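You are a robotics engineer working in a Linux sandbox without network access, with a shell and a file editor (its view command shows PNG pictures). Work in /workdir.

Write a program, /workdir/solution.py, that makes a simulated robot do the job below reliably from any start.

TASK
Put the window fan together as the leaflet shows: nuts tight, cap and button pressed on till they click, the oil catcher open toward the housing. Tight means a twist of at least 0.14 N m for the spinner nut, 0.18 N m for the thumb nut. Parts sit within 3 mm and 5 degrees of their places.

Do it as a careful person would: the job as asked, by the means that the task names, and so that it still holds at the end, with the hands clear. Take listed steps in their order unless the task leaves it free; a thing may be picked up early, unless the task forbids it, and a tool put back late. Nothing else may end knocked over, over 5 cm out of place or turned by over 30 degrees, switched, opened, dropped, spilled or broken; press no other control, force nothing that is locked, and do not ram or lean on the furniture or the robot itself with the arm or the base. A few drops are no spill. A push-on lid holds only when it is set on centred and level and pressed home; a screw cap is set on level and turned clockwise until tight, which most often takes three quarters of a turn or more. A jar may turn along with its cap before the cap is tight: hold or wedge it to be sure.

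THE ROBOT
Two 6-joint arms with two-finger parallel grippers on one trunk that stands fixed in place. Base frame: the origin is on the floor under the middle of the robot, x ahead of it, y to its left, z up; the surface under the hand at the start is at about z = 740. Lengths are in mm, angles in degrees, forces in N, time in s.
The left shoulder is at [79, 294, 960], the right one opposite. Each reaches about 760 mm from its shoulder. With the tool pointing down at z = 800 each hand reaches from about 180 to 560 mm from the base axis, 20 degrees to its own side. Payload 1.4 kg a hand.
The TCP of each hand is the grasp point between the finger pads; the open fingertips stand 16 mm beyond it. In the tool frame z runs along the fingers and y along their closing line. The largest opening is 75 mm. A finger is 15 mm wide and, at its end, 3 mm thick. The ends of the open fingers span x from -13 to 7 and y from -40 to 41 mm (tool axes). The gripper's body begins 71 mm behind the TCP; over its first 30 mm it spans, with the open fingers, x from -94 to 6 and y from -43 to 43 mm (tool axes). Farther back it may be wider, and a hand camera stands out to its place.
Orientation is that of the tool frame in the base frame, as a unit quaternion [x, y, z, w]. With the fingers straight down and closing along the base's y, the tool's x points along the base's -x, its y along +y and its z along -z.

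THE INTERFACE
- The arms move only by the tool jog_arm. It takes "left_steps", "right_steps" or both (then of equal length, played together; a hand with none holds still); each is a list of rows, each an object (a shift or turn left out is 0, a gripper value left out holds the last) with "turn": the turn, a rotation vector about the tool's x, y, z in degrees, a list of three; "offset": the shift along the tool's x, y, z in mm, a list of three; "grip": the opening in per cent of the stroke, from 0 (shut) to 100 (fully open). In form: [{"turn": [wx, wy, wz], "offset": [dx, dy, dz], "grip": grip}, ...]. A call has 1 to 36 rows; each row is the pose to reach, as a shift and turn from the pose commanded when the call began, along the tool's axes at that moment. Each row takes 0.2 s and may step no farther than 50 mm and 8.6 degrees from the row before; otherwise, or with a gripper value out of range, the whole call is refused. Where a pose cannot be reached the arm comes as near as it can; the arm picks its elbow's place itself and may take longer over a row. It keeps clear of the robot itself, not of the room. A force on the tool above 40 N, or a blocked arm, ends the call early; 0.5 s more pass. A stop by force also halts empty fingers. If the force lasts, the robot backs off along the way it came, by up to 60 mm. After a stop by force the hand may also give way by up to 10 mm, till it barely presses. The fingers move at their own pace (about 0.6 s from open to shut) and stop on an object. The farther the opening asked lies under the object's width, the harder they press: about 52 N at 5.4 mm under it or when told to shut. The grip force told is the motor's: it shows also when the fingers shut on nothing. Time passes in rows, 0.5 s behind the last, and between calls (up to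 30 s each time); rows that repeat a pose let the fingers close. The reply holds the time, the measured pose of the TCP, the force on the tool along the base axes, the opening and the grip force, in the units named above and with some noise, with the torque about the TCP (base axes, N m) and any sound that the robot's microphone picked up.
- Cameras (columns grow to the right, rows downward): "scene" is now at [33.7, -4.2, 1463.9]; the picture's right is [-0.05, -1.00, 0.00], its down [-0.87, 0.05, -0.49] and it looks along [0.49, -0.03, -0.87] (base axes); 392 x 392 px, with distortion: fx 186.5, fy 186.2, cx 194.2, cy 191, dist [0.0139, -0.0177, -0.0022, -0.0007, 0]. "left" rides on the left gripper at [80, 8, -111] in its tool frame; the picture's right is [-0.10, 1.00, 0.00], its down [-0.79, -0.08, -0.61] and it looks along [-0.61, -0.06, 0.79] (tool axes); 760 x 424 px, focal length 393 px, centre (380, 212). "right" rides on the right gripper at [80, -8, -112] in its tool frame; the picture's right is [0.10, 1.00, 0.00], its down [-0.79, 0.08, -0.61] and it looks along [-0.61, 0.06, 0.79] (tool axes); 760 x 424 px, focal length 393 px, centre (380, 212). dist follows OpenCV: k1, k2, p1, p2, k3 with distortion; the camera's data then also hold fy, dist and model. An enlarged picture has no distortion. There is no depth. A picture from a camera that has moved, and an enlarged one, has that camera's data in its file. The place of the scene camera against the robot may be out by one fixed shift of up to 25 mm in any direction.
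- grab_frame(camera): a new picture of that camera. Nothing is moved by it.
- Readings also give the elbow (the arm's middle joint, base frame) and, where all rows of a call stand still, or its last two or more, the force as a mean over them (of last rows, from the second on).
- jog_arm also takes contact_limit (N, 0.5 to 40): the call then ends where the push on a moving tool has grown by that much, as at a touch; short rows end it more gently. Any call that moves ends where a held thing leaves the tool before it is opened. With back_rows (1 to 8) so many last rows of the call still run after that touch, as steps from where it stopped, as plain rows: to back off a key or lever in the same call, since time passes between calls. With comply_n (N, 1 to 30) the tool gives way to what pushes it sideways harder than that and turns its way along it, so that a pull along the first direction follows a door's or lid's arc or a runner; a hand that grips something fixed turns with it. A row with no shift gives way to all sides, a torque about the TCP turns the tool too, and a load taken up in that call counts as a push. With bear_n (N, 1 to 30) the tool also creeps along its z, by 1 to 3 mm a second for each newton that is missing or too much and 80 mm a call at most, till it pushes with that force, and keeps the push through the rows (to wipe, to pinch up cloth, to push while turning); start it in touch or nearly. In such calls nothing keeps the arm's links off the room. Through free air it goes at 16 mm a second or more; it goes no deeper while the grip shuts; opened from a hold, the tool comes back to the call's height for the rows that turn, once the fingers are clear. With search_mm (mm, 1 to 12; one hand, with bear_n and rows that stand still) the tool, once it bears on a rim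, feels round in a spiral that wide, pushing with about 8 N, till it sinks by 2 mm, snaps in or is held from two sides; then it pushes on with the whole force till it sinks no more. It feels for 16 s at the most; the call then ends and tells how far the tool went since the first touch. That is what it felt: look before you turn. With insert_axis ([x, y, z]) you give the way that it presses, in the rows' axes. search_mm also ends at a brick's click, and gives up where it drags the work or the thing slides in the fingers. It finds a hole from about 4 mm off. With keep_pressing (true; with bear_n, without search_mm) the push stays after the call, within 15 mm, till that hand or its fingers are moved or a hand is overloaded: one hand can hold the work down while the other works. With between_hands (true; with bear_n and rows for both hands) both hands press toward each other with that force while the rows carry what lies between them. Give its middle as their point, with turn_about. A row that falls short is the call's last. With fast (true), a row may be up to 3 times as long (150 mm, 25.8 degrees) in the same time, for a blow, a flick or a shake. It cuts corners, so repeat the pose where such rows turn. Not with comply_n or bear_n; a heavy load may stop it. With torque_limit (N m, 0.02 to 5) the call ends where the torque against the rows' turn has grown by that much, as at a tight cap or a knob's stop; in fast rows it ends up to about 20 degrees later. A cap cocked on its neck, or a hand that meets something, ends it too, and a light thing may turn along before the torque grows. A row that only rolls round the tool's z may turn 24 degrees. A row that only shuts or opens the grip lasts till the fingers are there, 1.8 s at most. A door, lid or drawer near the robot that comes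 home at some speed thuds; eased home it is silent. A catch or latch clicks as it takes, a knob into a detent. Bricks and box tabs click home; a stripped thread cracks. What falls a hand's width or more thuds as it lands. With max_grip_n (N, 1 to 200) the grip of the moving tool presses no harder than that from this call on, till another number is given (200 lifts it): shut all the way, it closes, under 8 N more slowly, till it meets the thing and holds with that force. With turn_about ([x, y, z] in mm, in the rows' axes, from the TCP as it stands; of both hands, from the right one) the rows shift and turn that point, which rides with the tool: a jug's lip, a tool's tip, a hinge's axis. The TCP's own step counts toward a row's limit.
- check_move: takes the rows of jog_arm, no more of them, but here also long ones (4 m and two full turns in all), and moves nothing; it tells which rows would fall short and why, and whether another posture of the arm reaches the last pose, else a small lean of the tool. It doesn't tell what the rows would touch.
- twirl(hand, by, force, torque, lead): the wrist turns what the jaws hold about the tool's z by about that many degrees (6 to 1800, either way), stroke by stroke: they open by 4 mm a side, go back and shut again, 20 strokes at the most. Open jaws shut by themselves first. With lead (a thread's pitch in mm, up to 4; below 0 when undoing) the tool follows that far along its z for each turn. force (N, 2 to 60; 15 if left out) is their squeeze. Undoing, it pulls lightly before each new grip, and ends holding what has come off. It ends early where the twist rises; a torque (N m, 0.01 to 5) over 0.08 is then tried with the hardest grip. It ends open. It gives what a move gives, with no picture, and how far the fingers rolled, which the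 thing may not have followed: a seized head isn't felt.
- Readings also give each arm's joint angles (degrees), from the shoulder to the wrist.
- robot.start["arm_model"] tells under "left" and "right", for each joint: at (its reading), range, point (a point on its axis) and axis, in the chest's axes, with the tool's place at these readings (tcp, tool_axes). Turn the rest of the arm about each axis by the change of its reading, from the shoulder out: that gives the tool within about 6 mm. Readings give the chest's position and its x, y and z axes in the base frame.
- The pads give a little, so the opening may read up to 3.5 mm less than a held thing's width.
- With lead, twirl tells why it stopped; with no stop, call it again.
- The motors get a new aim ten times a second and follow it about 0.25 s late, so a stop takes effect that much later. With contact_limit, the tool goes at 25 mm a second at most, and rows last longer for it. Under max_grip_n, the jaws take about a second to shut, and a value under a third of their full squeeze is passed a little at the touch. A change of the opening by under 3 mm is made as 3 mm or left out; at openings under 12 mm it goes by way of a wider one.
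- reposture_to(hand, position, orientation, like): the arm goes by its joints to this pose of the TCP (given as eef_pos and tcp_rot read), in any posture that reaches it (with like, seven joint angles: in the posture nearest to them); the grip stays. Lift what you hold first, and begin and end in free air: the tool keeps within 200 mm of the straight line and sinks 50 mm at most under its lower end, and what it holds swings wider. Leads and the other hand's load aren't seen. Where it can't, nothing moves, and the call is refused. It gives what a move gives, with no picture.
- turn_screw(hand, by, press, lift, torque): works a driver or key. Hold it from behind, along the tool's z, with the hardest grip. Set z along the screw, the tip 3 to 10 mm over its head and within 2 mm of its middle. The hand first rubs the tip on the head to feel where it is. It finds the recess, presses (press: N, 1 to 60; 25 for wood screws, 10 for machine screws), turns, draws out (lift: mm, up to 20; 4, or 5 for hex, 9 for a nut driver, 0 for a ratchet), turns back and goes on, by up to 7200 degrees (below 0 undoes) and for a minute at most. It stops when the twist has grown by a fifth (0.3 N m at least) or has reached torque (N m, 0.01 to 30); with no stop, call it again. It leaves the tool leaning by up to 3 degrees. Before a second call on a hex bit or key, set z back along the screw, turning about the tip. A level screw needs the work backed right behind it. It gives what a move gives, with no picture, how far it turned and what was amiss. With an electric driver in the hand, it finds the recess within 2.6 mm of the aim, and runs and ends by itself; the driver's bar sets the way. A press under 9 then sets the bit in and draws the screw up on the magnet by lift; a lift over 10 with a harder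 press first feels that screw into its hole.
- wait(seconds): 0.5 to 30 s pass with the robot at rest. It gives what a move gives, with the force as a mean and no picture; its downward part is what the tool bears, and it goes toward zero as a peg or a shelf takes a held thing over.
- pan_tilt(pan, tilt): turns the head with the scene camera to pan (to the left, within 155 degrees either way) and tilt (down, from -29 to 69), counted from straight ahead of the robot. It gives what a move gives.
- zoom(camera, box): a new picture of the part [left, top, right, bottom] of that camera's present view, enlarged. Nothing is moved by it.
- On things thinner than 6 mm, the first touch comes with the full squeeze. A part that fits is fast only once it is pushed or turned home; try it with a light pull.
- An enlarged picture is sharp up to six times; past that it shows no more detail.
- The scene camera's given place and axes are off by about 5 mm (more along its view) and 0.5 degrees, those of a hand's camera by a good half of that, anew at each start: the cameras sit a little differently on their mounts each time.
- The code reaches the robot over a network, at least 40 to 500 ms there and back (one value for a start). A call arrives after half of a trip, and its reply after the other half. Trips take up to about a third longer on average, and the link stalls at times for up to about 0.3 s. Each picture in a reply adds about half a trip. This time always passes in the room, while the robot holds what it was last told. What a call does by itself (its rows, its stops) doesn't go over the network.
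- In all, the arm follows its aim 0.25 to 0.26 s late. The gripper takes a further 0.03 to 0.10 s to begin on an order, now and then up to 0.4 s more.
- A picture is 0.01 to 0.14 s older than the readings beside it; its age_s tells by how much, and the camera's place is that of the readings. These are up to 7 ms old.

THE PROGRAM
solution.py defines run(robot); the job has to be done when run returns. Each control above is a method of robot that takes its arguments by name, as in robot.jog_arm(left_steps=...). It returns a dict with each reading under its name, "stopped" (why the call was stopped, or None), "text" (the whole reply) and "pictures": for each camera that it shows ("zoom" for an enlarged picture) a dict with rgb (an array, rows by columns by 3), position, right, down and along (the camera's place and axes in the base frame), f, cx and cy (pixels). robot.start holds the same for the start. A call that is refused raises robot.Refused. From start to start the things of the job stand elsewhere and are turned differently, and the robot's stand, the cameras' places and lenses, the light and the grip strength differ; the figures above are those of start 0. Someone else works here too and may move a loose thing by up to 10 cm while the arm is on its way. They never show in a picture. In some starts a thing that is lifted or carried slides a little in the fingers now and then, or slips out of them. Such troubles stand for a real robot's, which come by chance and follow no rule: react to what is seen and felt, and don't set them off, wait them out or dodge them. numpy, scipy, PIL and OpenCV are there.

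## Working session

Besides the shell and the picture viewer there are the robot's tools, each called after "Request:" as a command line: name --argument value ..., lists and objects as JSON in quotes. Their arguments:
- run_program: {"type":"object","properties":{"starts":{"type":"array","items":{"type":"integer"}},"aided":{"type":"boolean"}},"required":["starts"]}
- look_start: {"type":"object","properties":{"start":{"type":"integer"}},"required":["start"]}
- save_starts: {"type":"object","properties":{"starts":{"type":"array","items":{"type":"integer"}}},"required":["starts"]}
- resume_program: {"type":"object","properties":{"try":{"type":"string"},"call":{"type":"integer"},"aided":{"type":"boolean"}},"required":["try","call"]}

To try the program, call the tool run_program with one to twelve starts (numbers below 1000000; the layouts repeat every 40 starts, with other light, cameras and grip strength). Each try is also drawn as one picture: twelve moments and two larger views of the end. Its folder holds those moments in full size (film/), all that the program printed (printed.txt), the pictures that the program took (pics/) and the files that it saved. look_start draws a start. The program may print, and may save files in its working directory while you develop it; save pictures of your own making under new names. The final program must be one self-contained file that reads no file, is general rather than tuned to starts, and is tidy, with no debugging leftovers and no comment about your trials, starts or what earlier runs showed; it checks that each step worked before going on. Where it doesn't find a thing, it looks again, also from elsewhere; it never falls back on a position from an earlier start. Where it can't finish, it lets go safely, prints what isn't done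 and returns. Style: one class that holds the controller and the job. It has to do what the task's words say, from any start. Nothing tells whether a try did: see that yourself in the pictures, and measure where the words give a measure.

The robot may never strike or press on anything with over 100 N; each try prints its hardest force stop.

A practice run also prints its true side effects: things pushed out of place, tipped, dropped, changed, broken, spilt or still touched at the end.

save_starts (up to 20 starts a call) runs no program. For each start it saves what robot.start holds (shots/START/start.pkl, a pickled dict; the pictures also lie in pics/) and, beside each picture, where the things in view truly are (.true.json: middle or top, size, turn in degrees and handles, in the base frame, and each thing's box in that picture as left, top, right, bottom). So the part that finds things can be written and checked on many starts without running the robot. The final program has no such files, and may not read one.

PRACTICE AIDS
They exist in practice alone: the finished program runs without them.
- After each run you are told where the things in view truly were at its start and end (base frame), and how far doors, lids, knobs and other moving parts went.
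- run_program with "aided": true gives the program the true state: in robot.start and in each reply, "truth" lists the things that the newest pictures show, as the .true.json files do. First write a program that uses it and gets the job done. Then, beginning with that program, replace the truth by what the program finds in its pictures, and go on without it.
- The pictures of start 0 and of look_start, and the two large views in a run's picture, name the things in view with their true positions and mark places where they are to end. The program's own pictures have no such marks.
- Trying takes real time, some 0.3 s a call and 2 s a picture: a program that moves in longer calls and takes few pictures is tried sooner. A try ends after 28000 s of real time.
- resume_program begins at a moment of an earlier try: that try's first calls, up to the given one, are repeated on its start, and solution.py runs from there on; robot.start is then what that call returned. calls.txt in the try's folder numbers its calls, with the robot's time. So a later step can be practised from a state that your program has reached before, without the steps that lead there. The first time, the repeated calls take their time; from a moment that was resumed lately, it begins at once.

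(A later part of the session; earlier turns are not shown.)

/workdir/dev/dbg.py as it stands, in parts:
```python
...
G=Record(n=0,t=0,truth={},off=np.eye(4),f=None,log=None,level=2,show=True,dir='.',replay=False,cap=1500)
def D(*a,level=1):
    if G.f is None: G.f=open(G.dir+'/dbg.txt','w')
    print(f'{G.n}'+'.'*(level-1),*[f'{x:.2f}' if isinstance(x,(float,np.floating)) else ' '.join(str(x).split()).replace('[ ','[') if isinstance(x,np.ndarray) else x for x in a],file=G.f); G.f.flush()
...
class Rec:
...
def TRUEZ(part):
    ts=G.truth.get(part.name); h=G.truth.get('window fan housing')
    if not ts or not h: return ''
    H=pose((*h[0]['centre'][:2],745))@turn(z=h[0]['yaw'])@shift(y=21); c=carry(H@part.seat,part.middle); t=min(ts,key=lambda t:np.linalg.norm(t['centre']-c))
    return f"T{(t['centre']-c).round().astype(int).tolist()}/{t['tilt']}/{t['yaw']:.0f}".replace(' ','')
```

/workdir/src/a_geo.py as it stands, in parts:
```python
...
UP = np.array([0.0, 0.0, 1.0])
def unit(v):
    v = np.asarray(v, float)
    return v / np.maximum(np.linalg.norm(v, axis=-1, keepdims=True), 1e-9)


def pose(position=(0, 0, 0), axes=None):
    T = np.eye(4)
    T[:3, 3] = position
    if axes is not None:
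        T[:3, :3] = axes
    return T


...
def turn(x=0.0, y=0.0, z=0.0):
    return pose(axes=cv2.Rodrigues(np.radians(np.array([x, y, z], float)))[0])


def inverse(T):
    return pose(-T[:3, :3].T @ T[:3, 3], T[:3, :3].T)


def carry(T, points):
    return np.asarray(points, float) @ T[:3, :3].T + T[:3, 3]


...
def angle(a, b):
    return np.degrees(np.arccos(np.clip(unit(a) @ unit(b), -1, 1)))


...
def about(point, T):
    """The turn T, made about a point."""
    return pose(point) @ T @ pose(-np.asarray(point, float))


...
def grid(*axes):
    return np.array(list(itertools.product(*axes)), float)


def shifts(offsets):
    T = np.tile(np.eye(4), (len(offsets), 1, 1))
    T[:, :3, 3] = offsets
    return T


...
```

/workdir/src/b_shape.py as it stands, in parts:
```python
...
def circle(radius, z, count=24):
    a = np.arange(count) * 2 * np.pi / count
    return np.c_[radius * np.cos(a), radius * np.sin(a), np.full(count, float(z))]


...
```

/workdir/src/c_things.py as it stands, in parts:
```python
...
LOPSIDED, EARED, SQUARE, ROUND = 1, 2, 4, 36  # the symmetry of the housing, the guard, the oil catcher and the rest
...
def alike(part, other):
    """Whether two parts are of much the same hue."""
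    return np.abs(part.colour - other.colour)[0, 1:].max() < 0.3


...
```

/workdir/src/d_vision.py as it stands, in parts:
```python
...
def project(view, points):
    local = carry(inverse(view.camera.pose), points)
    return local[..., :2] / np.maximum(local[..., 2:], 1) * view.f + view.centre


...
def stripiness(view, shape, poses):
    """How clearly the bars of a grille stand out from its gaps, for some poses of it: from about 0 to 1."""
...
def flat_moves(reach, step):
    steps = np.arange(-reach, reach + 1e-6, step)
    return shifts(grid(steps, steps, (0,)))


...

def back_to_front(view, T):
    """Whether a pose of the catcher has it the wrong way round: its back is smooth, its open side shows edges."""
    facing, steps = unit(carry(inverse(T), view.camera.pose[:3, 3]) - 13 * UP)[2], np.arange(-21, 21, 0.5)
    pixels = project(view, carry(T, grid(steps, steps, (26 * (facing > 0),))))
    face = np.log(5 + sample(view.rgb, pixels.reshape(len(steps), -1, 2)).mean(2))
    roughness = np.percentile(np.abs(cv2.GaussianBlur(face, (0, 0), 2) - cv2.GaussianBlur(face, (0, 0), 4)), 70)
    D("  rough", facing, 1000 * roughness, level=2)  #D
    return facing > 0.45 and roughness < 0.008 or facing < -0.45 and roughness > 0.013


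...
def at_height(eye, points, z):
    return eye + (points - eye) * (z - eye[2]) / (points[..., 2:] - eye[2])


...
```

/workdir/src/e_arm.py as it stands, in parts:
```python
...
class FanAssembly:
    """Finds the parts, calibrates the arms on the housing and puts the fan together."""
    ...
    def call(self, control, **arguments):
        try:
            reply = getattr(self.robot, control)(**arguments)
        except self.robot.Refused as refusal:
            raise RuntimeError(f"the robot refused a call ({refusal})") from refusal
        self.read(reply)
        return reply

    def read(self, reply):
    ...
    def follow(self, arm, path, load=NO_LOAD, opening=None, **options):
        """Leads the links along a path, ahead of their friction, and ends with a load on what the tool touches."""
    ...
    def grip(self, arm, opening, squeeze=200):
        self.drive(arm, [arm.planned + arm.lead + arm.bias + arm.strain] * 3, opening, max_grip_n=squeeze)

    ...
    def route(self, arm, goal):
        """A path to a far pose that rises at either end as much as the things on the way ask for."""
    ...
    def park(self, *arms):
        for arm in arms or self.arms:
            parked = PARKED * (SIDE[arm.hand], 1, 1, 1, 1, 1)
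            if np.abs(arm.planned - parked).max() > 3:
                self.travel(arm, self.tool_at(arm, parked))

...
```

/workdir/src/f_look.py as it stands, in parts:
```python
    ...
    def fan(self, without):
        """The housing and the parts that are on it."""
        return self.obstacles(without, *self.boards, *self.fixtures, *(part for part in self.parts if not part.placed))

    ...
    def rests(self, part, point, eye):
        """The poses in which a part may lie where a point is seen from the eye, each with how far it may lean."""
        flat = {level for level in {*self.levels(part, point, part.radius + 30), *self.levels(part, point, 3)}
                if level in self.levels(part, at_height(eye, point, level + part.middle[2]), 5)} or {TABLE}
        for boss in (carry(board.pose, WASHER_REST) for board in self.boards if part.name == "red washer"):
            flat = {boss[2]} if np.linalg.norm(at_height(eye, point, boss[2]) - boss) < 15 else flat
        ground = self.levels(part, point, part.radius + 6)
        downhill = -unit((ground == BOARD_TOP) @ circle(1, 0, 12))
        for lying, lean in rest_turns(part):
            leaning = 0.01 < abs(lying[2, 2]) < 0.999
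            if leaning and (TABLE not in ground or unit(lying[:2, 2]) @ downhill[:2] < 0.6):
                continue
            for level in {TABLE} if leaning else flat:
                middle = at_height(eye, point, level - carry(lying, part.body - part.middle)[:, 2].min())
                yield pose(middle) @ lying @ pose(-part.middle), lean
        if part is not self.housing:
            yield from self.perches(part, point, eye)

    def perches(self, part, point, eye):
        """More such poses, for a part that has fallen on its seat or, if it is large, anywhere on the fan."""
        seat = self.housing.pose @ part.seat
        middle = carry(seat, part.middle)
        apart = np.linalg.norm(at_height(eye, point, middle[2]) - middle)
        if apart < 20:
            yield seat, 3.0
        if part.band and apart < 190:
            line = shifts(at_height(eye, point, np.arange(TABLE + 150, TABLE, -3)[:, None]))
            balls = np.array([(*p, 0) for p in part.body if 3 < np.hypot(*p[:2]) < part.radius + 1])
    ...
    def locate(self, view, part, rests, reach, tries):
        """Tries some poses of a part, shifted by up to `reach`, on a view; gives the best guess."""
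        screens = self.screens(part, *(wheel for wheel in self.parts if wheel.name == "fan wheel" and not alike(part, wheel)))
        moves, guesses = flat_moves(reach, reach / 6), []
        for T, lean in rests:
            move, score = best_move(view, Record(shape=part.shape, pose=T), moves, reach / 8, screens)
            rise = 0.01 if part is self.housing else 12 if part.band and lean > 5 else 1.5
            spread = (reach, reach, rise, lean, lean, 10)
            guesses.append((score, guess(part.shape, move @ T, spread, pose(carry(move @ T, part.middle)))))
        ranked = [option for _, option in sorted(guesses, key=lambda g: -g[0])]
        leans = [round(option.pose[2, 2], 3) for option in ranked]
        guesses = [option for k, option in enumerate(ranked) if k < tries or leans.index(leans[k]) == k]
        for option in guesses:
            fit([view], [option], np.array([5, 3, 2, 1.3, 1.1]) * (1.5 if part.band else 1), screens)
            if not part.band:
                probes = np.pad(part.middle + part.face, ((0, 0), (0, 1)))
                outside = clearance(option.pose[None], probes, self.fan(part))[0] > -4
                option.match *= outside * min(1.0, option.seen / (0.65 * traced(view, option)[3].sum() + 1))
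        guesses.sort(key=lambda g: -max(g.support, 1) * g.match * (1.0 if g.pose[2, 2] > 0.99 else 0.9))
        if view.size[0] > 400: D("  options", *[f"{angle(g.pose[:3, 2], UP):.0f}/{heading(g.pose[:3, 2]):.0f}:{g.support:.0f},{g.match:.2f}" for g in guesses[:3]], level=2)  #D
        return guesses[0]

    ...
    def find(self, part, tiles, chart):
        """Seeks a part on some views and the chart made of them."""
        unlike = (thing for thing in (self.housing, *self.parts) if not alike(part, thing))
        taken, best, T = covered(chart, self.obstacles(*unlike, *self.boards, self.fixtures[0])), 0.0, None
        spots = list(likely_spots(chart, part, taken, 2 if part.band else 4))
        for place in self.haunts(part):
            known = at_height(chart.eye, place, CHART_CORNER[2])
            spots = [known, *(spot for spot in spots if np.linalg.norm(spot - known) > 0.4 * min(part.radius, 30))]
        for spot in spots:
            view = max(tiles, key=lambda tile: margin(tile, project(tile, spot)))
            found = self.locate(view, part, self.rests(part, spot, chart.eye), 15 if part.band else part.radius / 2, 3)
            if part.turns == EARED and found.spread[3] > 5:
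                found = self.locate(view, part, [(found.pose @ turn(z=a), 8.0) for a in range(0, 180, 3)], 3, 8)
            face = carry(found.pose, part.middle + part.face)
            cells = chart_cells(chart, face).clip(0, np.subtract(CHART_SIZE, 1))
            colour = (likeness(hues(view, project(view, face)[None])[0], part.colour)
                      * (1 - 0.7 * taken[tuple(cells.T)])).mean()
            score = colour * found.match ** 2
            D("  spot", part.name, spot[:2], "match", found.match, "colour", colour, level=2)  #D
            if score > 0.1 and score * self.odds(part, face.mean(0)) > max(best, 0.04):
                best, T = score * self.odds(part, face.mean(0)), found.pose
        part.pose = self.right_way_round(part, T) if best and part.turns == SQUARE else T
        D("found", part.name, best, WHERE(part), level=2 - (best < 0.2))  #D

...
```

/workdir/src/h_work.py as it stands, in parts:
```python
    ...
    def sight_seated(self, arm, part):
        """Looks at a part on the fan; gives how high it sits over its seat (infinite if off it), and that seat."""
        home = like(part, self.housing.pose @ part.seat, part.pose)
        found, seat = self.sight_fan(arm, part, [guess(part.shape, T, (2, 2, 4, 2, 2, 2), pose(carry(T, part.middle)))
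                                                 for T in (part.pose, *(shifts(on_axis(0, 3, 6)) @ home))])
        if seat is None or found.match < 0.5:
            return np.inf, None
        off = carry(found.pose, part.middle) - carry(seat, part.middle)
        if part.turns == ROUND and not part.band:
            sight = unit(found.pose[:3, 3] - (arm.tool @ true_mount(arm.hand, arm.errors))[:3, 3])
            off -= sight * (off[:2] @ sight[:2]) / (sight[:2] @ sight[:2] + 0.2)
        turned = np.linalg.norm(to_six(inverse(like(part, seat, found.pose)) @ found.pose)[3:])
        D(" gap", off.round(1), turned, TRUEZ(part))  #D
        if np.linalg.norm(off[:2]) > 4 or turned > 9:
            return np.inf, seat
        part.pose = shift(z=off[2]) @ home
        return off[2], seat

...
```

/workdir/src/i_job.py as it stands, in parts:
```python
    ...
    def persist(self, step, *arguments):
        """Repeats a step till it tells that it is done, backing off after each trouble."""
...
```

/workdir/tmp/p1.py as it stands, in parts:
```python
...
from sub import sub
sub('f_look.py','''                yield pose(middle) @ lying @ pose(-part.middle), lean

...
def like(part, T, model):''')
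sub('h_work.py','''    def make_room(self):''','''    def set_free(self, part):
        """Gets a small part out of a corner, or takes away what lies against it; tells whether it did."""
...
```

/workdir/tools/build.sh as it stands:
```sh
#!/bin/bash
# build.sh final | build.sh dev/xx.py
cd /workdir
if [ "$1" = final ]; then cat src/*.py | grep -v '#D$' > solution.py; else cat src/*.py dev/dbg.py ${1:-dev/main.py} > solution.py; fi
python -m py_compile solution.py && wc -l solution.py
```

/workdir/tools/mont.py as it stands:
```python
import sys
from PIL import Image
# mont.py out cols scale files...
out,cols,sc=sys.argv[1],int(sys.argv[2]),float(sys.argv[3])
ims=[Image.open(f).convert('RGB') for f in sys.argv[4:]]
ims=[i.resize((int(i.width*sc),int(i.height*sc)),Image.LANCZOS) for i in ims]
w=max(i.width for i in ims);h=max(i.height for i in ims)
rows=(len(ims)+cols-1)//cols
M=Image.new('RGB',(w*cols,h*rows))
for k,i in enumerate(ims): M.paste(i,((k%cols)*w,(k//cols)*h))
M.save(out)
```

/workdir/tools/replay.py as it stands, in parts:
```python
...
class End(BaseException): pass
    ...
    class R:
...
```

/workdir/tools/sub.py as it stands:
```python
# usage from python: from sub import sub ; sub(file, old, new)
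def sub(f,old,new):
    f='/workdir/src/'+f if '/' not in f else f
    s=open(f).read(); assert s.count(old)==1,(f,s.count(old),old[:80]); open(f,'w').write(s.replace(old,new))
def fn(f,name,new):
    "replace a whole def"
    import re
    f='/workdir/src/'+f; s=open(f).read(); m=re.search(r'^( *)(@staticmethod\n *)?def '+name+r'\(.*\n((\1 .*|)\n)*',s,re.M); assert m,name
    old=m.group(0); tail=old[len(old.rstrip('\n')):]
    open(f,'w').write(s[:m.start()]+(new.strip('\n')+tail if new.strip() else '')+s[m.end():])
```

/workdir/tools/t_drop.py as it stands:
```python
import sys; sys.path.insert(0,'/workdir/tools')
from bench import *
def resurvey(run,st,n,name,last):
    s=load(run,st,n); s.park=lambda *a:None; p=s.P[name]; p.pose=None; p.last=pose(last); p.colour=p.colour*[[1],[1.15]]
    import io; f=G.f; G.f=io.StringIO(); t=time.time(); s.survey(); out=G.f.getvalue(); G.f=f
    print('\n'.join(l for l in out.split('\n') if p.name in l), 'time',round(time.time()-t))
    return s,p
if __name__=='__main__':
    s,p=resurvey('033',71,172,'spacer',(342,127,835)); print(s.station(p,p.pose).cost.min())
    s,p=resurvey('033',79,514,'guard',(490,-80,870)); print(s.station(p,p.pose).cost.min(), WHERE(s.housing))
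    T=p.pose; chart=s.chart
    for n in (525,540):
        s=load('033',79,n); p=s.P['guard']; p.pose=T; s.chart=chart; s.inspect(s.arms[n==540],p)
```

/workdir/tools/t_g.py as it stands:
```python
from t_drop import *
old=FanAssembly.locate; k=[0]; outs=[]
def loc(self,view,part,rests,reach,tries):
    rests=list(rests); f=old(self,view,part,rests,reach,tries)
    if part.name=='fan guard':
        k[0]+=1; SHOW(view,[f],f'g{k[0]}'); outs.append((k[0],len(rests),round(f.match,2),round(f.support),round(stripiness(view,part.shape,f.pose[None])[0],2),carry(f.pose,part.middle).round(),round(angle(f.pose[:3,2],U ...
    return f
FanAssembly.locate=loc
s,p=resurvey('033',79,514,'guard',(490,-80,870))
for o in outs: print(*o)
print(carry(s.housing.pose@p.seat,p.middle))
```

View /workdir/tmp/m.jpg

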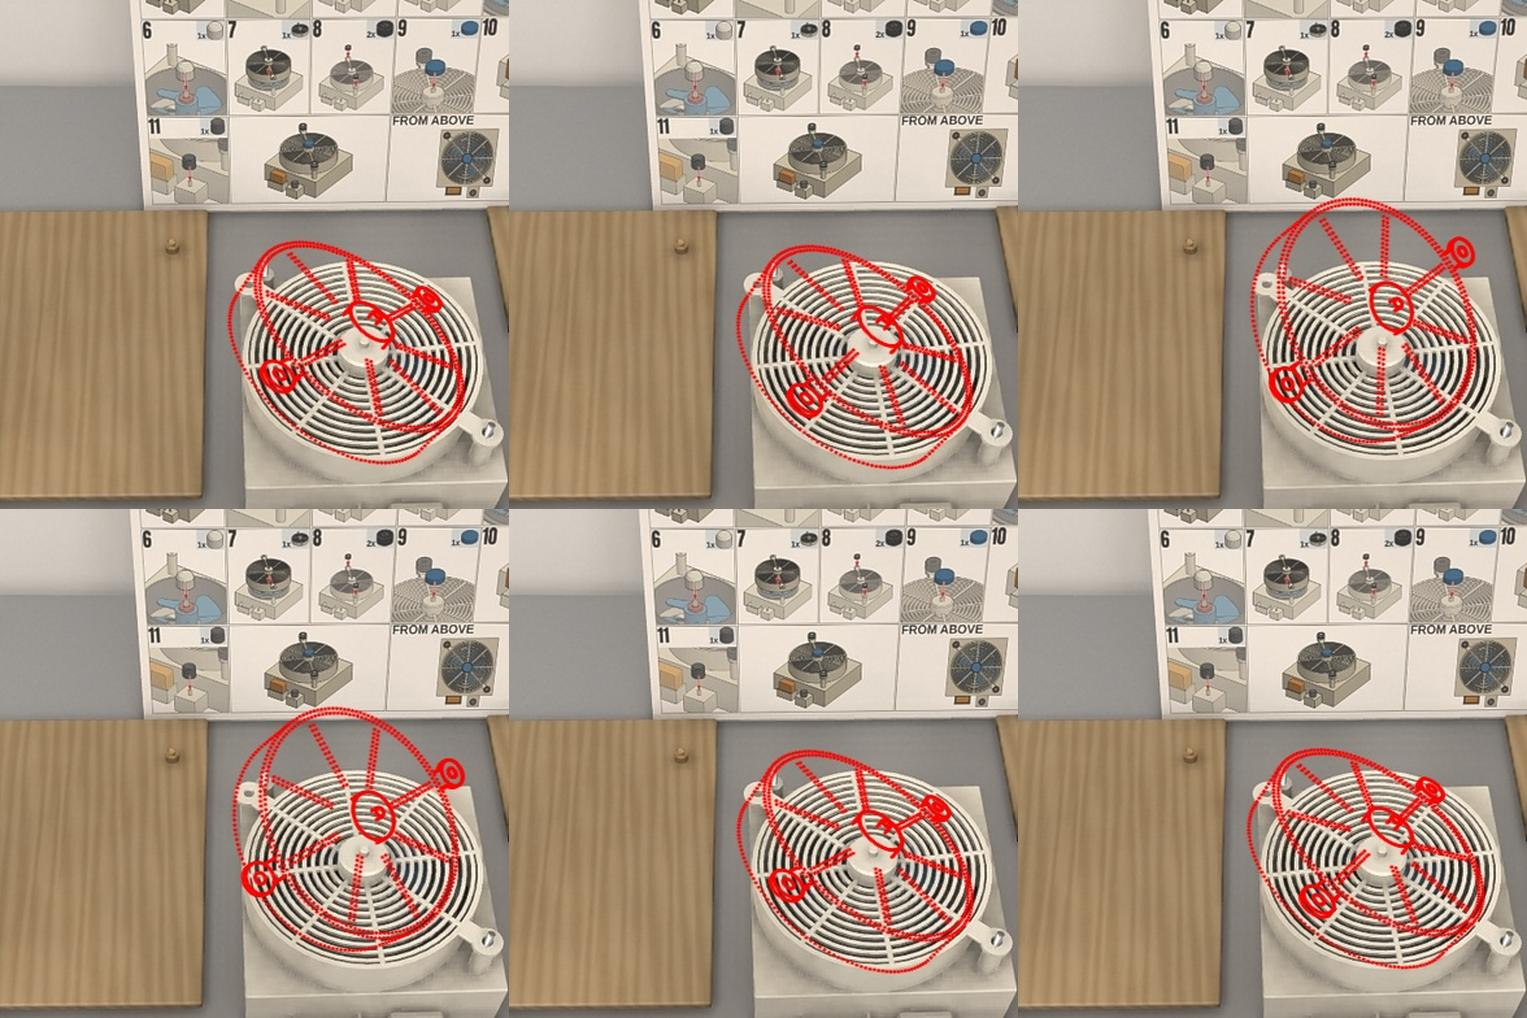

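```bash
cd /workdir && cat > tmp/p2.py <<'E'
import sys; sys.path.insert(0,'/workdir/tools')
from sub import sub
sub('d_vision.py','''def back_to_front(view, T):''','''def grille_near(view, shape, point):
    """The pose, but for its turn, in which the bars of a grille show best near a point, however it leans."""
    sight, origin = unit(point - view.camera.pose[:3, 3]), pose(-shape.bars.mean(0))
    tilts = [turn(*tilt) @ origin for tilt in grid(range(-33, 34, 3), range(-33, 34, 3)) if np.hypot(*tilt) < 35]
    depths = shifts(np.outer(range(-48, 49, 6), sight))
    T = pose(point) @ origin
    for moves, leans in ((flat_moves(30, 2), tilts[::13]), (depths, tilts), (flat_moves(2, 0.5), ()), (depths, tilts)):
        middle = pose(carry(T, shape.bars.mean(0)))
        poses = [moves @ option for option in (T, *(middle @ lean for lean in leans))]
        T = np.concatenate(poses)[np.argmax([stripiness(view, shape, row) for row in poses])]
    return T


def back_to_front(view, T):''')
sub('f_look.py','''        if part is not self.housing:
            yield from self.perches(part, point, eye)

    def perches(self, part, point, eye):
        """More such poses, for a part that has fallen on its seat or, if it is large, anywhere on the fan."""
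        seat = self.housing.pose @ part.seat
        middle = carry(seat, part.middle)
        apart = np.linalg.norm(at_height(eye, point, middle[2]) - middle)
        if apart < 20:
            yield seat, 3.0
        if part.band and apart < 190:
''','''
    def perches(self, view, part, point):
        """More such poses, for a part that has fallen on its seat or, if it is large, anywhere on the fan."""
        if part is self.housing or part.last is None:
            return
        eye, seat = view.camera.pose[:3, 3], self.housing.pose @ part.seat
        middle = carry(seat, part.middle)
        apart = np.linalg.norm(at_height(eye, point, middle[2]) - middle)
        if apart < 20:
            yield seat, 3.0
        if part.turns == EARED and apart < part.radius + 130:
            grille = grille_near(view, part.shape, at_height(eye, point, middle[2]))
            yield from ((grille @ turn(z=a), 3.0) for a in range(0, 180, 3))
        elif part.band and apart < part.radius + 130:
''')
sub('f_look.py','''            found = self.locate(view, part, self.rests(part, spot, chart.eye), 15 if part.band else part.radius / 2, 3)
            if part.turns == EARED and found.spread[3] > 5:
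                found = self.locate(view, part, [(found.pose @ turn(z=a), 8.0) for a in range(0, 180, 3)], 3, 8)
''','''            reach, perches = 15 if part.band else part.radius / 2, list(self.perches(view, part, spot))
            found = self.locate(view, part, self.rests(part, spot, chart.eye), reach, 3)
            if perches:
                perched = self.locate(view, part, perches, 2 if part.turns == EARED else reach, 10)
                found = max(found, perched, key=lambda option: option.support * option.match)
''')
sub('f_look.py','''            score = colour * found.match ** 2
''','''            score = max(colour * found.match ** 2, stripiness(view, part.shape, found.pose[None])[0] - 0.2)
''')
E
python3 tmp/p2.py; rm tmp/o05*_g*.jpg; cd tools && python3 t_g.py && python3 t_drop.py | tail -12; cd .. && python3 tools/mont.py tmp/m.jpg 3 0.8 tmp/o05*_g[246].jpg tmp/o052*inspect.jpg tmp/o054*inspect.jpg
```

```text
514.   spot fan guard [536.02 -105.4 ] match 0.80 colour 0.13
514.   spot fan guard [577.14 -95.3 ] match 0.77 colour 0.18
514.   spot fan guard [557. -99.5] match 0.77 colour 0.13
514.   spot fan guard [416. 593.5] match 0.18 colour 0.89
514 found fan guard 0.10 [489.9 -88.3 816.3] tilt 3 dir -85 yaw 99.7 time 11
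1 45 0.8 85 -0.0 [520. -94. 770.] 2 98 4.0
2 61 0.8 202 -0.02 [477. -88. 828.] 5 99 3.0
3 45 0.57 96 -0.01 [517. -98. 825.] 1 21 4.0
4 60 0.77 213 0.04 [490. -88. 816.] 3 100 3.0
5 45 0.81 107 0.0 [532. -96. 770.] 1 170 4.0
6 61 0.77 251 0.3 [473. -88. 832.] 6 94 3.0
7 45 0.18 -53 -0.01 [389. 593. 770.] 1 129 4.0
[478.59 -93.34 837.  ]
514.   spot fan guard [536.02 -105.4 ] match 0.80 colour 0.13
514.   spot fan guard [577.14 -95.3 ] match 0.77 colour 0.18
514.   spot fan guard [557. -99.5] match 0.77 colour 0.13
514.   spot fan guard [416. 593.5] match 0.18 colour 0.89
514 found fan guard 0.10 [489.9 -88.3 816.3] tilt 3 dir -85 yaw 99.7 time 13
2.631297678971481 [457.6 -94. 804.5] tilt 0 dir 171 yaw -88.2
525.   options 4/-63:105,0.57 4/-85:96,0.56 3/-64:92,0.57
525.   free 104.80 106.27 [0. -0.2 -0.1 0.1 0. 0.1]
525 MISS fan guard 0.57
525.   options 2/-87:103,0.60 3/-65:96,0.58 2/-75:83,0.64
525.   free 102.58 102.50 [0.3 0.1 -0. -0.1 0.2 -0.2]
525 MISS fan guard 0.60Traceback (most recent call last):
  File "/workdir/tools/t_drop.py", line 13, in <module>
    s=load('033',79,n); p=s.P['guard']; p.pose=T; s.chart=chart; s.inspect(s.arms[n==540],p)
                                                                 ~~~~~~~~~^^^^^^^^^^^^^^^^^^
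  File "all", line 1368, in inspect
RuntimeError: it isn't where it was
Traceback (most recent call last):
  File "/workdir/tools/mont.py", line 5, in <module>
    ims=[Image.open(f).convert('RGB') for f in sys.argv[4:]]
         ~~~~~~~~~~^^^
FileNotFoundError: [Errno 2] No such file or directory: 'tmp/o054*inspect.jpg'
```

View /workdir/tmp/m.jpg

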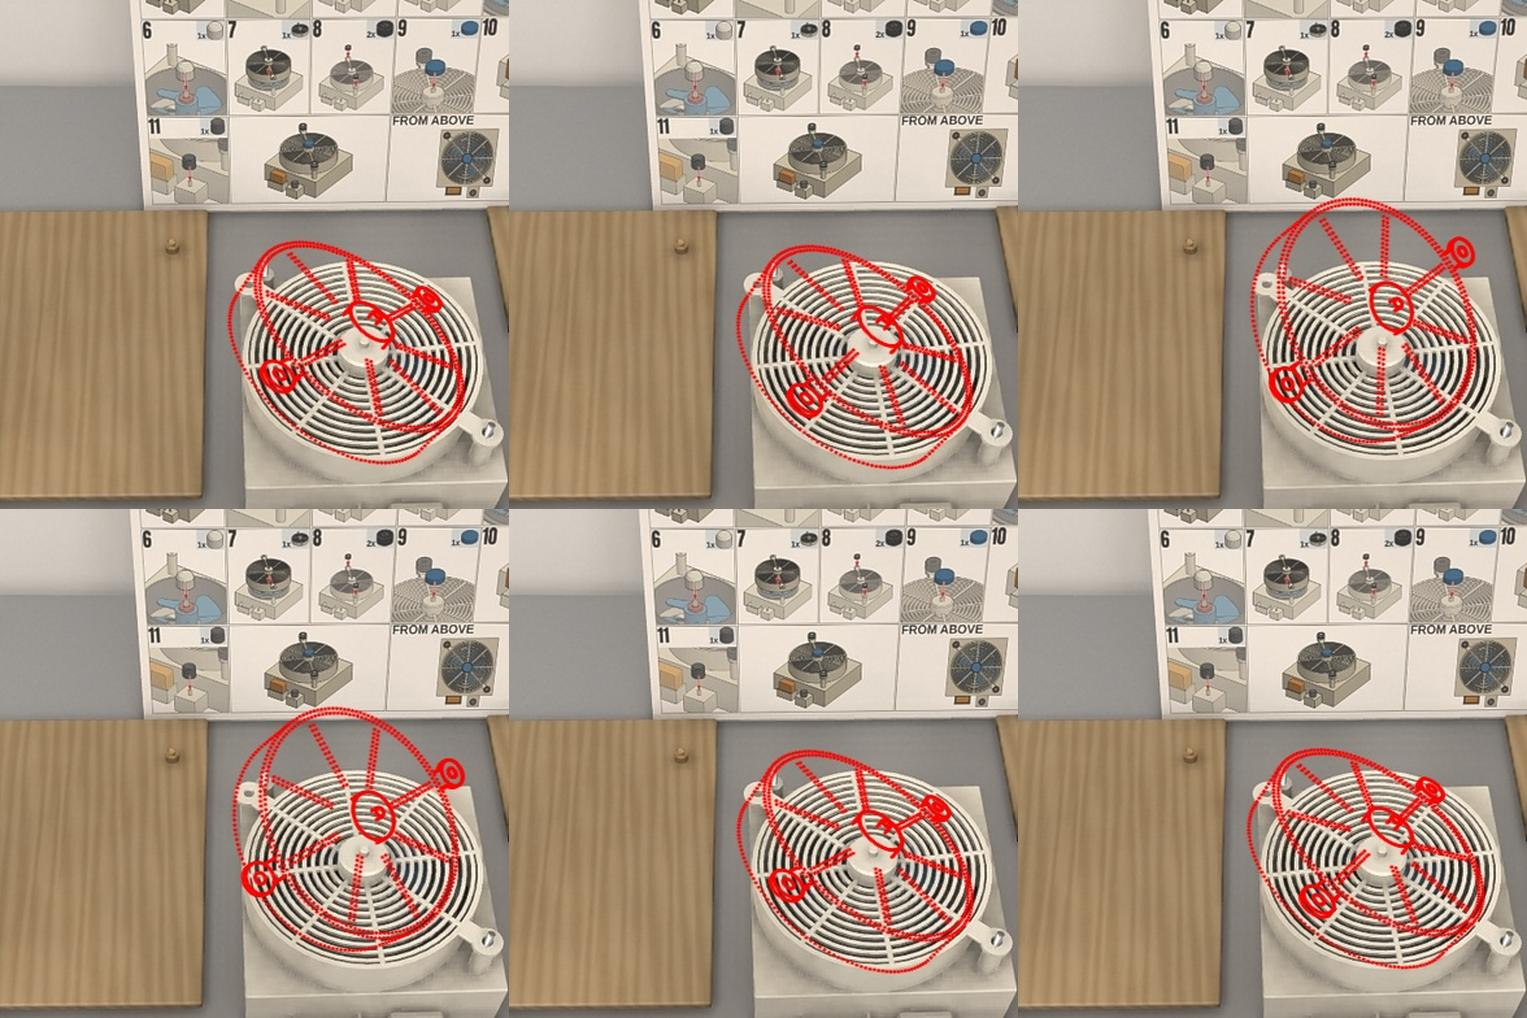

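```bash
cd /workdir && cat > tools/t_g2.py <<'E'
import bench
from t_drop import *
old=bench.grille_near
def gn(view,shape,point):
    t=time.time(); T=old(view,shape,point); outs.append((point.round(),carry(T,30*UP).round(1),round(angle(T[:3,2],UP),1),stripiness(view,shape,T[None]),round(time.time()-t,1))); return T
bench.grille_near=gn; outs=[]
s,p=resurvey('033',79,514,'guard',(490,-80,870))
for o in outs: print(*o)
E
cd tools; python3 t_g2.py
```

```text
514.   spot fan guard [536.02 -105.4 ] match 0.80 colour 0.13
514.   spot fan guard [577.14 -95.3 ] match 0.77 colour 0.18
514.   spot fan guard [557. -99.5] match 0.77 colour 0.13
514.   spot fan guard [416. 593.5] match 0.18 colour 0.89
514 found fan guard 0.10 [489.9 -88.3 816.3] tilt 3 dir -85 yaw 99.7 time 12
[479. -93. 837.] [472.6 -92.8 827.2] 6.0 [0.42] 1.5
[515. -84. 837.] [492.7 -85.6 817.7] 6.7 [0.31] 1.5
[497. -88. 837.] [471.6 -88.5 832. ] 6.7 [0.46] 1.5
```

```bash
cd /workdir/tools && cat > t_g2.py <<'E'
import bench
from t_drop import *
old=bench.grille_near; V=[]
def gn(view,shape,point):
    V.append(view); return old(view,shape,point)
bench.grille_near=gn
s,p=resurvey('033',79,514,'guard',(490,-80,870)); view=V[-1]
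for z in (825,831,837,843,849):
  for tilt in ((0,0),(2,0),(-2,0),(0,2),(0,-2),(4,0),(4,2),(4,-2)):
    P=flat_moves(14,.5)@pose((473,-87,z))@turn(*tilt)@pose(-p.middle); sc=stripiness(view,p.shape,P); print(z,tilt,sc.max().round(2),carry(P[sc.argmax()],p.middle)[:2],end=' | ')
  print()
P=flat_moves(14,.5)@pose((473,-87,837))@pose(-p.middle); T=P[stripiness(view,p.shape,P).argmax()]
px=project(view,carry(T,p.shape.bars)); im=cv2.resize(view.rgb[...,::-1].astype(np.uint8),None,fx=5,fy=5,interpolation=cv2.INTER_CUBIC)
for k,u in enumerate(px): cv2.circle(im,tuple(((u+.5)*5).astype(int)),2,(0,0,255) if k<240 else (0,255,0),-1)
cv2.imwrite('../tmp/a.png',im[950:1900,880:])
E
python3 t_g2.py | tail -5
```

```text
825 (0, 0) 0.19 [477. -87.] | 825 (2, 0) 0.35 [477.5 -85.5] | 825 (-2, 0) 0.23 [478.5 -88.5] | 825 (0, 2) 0.36 [476. -87.] | 825 (0, -2) 0.5 [480. -88.] | 825 (4, 0) 0.44 [478.  -84.5] | 825 (4, 2) 0.34 [477.  -84.5] | 825 (4, -2) 0.44 [478.5 -84.5] | 
831 (0, 0) 0.46 [475.5 -87. ] | 831 (2, 0) 0.33 [470. -93.] | 831 (-2, 0) 0.56 [475.5 -87.5] | 831 (0, 2) 0.38 [472.5 -86.5] | 831 (0, -2) 0.72 [476. -87.] | 831 (4, 0) 0.43 [473.5 -84. ] | 831 (4, 2) 0.41 [472.5 -84. ] | 831 (4, -2) 0.38 [475.5 -87. ] | 
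837 (0, 0) 0.72 [471.5 -86.5] | 837 (2, 0) 0.5 [471.5 -85.5] | 837 (-2, 0) 0.78 [471.5 -86. ] | 837 (0, 2) 0.36 [469.5 -86.5] | 837 (0, -2) 0.75 [472.5 -86.5] | 837 (4, 0) 0.38 [470. -84.] | 837 (4, 2) 0.45 [468.5 -84.5] | 837 (4, -2) 0.45 [471.5 -86. ] | 
843 (0, 0) 0.76 [467.5 -85.5] | 843 (2, 0) 0.68 [467.5 -85.5] | 843 (-2, 0) 0.81 [467.  -85.5] | 843 (0, 2) 0.52 [466.5 -85.5] | 843 (0, -2) 0.72 [467.5 -86. ] | 843 (4, 0) 0.45 [467.  -84.5] | 843 (4, 2) 0.47 [465.  -83.5] | 843 (4, -2) 0.42 [468.  -84.5] | 
849 (0, 0) 0.75 [463.5 -84.5] | 849 (2, 0) 0.7 [463.  -84.5] | 849 (-2, 0) 0.78 [463.  -84.5] | 849 (0, 2) 0.69 [463.  -84.5] | 849 (0, -2) 0.48 [463.5 -84.5] | 849 (4, 0) 0.44 [463.5 -84. ] | 849 (4, 2) 0.35 [462.  -83.5] | 849 (4, -2) 0.39 [463.5 -84.5] | 
```

View /workdir/tmp/a.png

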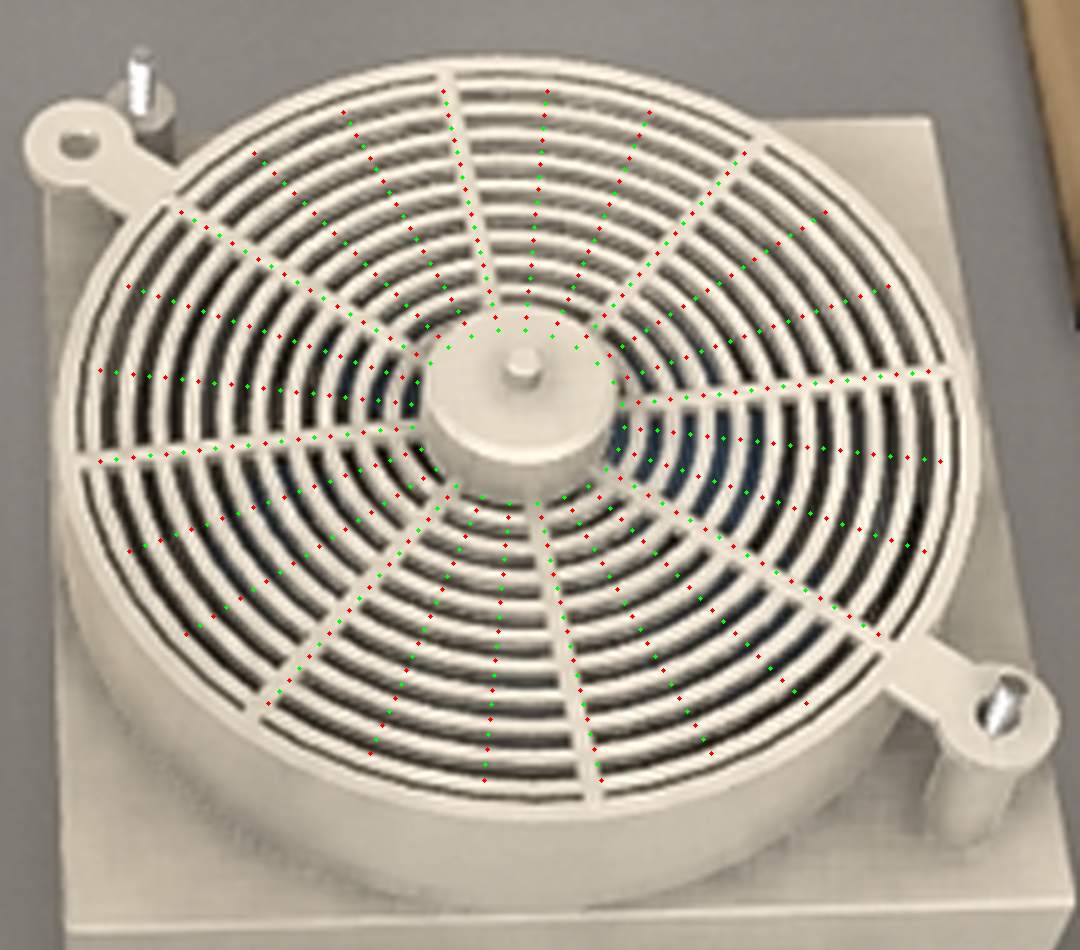

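```bash
cd /workdir && cat tools/sub.py | head -30; cat > tmp/p3.py <<'E'
import re
s=open('/workdir/src/d_vision.py').read()
a=s.index('def grille_near'); b=s.index('def back_to_front')
s=s[:a]+'''def grille_near(view, shape, point):
    """The pose, but for its turn, in which the bars of a grille show best near a point, however it leans."""
    origin, depths = pose(-shape.bars.mean(0)), shifts(np.outer(range(-30, 31, 6), unit(point - view.camera.pose[:3, 3])))
    wide, close = (np.array([turn(*tilt) for tilt in step * grid(range(-4, 5), range(-4, 5))]) for step in (7, 2))

    def best_of(poses):
        scores = stripiness(view, shape, poses @ origin)
        return Record(score=scores.max(), pose=poses[scores.argmax()])

    options = [best_of(flat_moves(30, 2) @ pose(point) @ tilt) for tilt in wide]
    for count in (30, 8, 2):
        options = sorted(options, key=lambda option: -option.score)[:count]
        options = [best_of(np.concatenate(depths[:, None] @ option.pose @ close)) for option in options]
        options = [best_of(flat_moves(8, 0.8) @ option.pose) for option in options]
    return max(options, key=lambda option: option.score).pose @ origin


'''+s[b:]
open('/workdir/src/d_vision.py','w').write(s)
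s=open('/workdir/src/f_look.py').read()
s=s.replace('grille_near(view, part.shape, at_height(eye, point, middle[2]))','grille_near(view, part.shape, at_height(eye, point, middle[2] + 10))')
open('/workdir/src/f_look.py','w').write(s)
E
python3 tmp/p3.py; cd tools; cat > t_g2.py <<'E'
import bench
from t_drop import *
old=bench.grille_near; V=[]
def gn(view,shape,point):
    V.append(view); return old(view,shape,point)
bench.grille_near=gn
s,p=resurvey('033',79,514,'guard',(490,-80,870)); view=V[-1]; cam=view.camera.pose; c=np.array([470,-86,849.]); rng=np.random.default_rng(0)
for k in range(12):
    M=pose(unit(c-cam[:3,3])*rng.uniform(-40,40))@about(c,turn(*rng.uniform(-22,22,2))); view.camera=Record(pose=M@cam); t=time.time()
    T=old(view,p.shape,carry(M,c)+np.r_[rng.uniform(-18,18,2),0]); R=inverse(M)@T
    print(stripiness(view,p.shape,T[None]),(carry(R,40*UP)-c).round(),round(angle(R[:3,2],UP)),round(time.time()-t,1))
E
python3 t_g2.py;  python3 t_drop.py | tail -8
```

```text
# usage from python: from sub import sub ; sub(file, old, new)
def sub(f,old,new):
    f='/workdir/src/'+f if '/' not in f else f
    s=open(f).read(); assert s.count(old)==1,(f,s.count(old),old[:80]); open(f,'w').write(s.replace(old,new))
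def fn(f,name,new):
    "replace a whole def"
    import re
    f='/workdir/src/'+f; s=open(f).read(); m=re.search(r'^( *)(@staticmethod\n *)?def '+name+r'\(.*\n((\1 .*|)\n)*',s,re.M); assert m,name
    old=m.group(0); tail=old[len(old.rstrip('\n')):]
    open(f,'w').write(s[:m.start()]+(new.strip('\n')+tail if new.strip() else '')+s[m.end():])
514.   spot fan guard [536.02 -105.4 ] match 0.90 colour 0.16
514.   spot fan guard [577.14 -95.3 ] match 0.84 colour 0.13
514.   spot fan guard [557. -99.5] match 0.90 colour 0.16
514.   spot fan guard [416. 593.5] match 0.18 colour 0.89
514. found fan guard 0.67 [468.3 -85.6 841.8] tilt 1 dir 124 yaw 96.5 time 23
[0.85] [-1.  0.  0.] 2 4.7
[0.82] [-0.  0. -0.] 2 4.8
[0.78] [-3.  2.  5.] 3 5.0
[0.83] [-3.  1.  5.] 2 4.7
[0.81] [0. 0. 0.] 2 4.6
[0.79] [-4.  1.  5.] 3 4.9
[0.84] [-3.  1.  5.] 2 4.7
[0.8] [-0.  0. -0.] 2 4.7
[0.79] [ 3.  0. -5.] 2 4.6
[0.81] [-0.  1.  0.] 2 4.5
[0.83] [0. 0. 0.] 2 4.3
[0.82] [-0. -0. -0.] 2 3.9
514. found fan guard 0.67 [468.3 -85.6 841.8] tilt 1 dir 124 yaw 96.5 time 21
2.1710121077050157 [457.6 -94. 804.5] tilt 0 dir 171 yaw -88.2
525.   options 1/141:434,0.88 2/169:196,0.63 1/57:180,0.65
525.   free 433.77 434.92 [0.1 -0.1 -0.1 -0. -0. -0. ]
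525 inspect fan guard 0.88 [472.1 -85.2 836.8] tilt 1 dir 141 yaw 96.7
540.   options 1/134:404,0.86 1/134:404,0.86 1/134:404,0.86
540.   free 404.11 407.36 [0.1 0.3 -0.2 0.1 -0. -0. ]
540 inspect fan guard 0.86 [471.7 -87.2 837.5] tilt 1 dir 134 yaw 96.6
```

```bash
cd /workdir && python3 - <<'E'
import glob,re
v=[]
for f in glob.glob('runs/0[23]*/dbg.txt'):
    L=open(f).read().split('\n')
    for k,l in enumerate(L):
        if 'DONE fan guard' in l and ' gap' in L[k-1]: v.append(float(L[k-1].split(']')[1].split()[0]))
print(len(v),sorted(v)[-8:])
import sys; sys.path.insert(0,'/workdir/tools')
from sub import sub
sub('h_work.py','> 4 or turned > 9:','> 4 or turned > (5 if part.turns == EARED else 9):')
sub('f_look.py','''        screens = self.screens(part, *(wheel for wheel in self.parts if wheel.name == "fan wheel" and not alike(part, wheel)))
        moves, guesses = flat_moves(reach, reach / 6), []
''','''        see_through = [other for other in self.parts if other.name == "fan wheel" and not alike(part, other)]
        screens, moves, guesses = self.screens(part, *see_through), flat_moves(reach, reach / 6), []
''')
sub('d_vision.py','''    origin, depths = pose(-shape.bars.mean(0)), shifts(np.outer(range(-30, 31, 6), unit(point - view.camera.pose[:3, 3])))
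''','''    origin, sight = pose(-shape.bars.mean(0)), unit(point - view.camera.pose[:3, 3])
    depths = shifts(np.outer(range(-30, 31, 6), sight))
''')
E
cat > dev/drop.py <<'E'


def run(robot):
    s=G.s=FanAssembly(Rec(robot)); G.cap=1400
    rng=np.random.default_rng(int(abs(robot.start['left_eef_pos'][0]*1000+robot.start['right_eef_pos'][1]*10)))
    todo={id(p):min(rng.uniform(0.15,1.2),1) for p in s.parts if rng.random()<0.85}
    travel,set_on,armed=s.travel,s.set_on,[]
    def bad_set_on(arm,tool):
        armed[:]=[todo.pop(id(arm.held))] if id(arm.held) in todo else []
        return set_on(arm,tool)
    def bad_travel(arm,goal,opening=None):
        if not(armed and arm.held): return travel(arm,goal,opening)
        f=armed.pop(); arm.bias,path=np.zeros(6),s.route(arm,goal); k=int(np.clip(f*len(path)-1,1,len(path)-1))
        s.follow(arm,path[:k]); s.follow(arm,path[k:k+3],opening=arm.held.width+10); s.grip(arm,0)
        D('DROP',arm.held.name,f,carry(inverse(s.housing.pose),arm.held.pose[:3,3]).round())
        raise RuntimeError('dropped')
    s.travel,s.set_on=bad_travel,bad_set_on
    s.screw_home=lambda part:None
    check=s.check_seat; s.check_seat=lambda arm,part,allowed:arm and check(arm,part,allowed)
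    s.persist(s.get_ready)
    with contextlib.suppress(RuntimeError): s.persist(s.make_room)
    skip=()
    for k,part in enumerate(s.parts):
        if k not in skip:
            try: s.persist(s.advance,part); D('DONE',part.name,TRUEZ(part))
            except RuntimeError as e:
                D('FAILED',part.name,e,TRUEZ(part)); skip={0:range(9),1:range(9),2:range(9),3:(4,),5:(6,7,8)}.get(k,())
        part.done=True
    s.park(); s.call('grab_frame',camera='scene'); D('END')
E
tools/build.sh dev/drop.py
```

```text
70 [0.32, 0.36, 0.36, 0.37, 0.39, 0.41, 0.55, 0.56]
2332 solution.py
```

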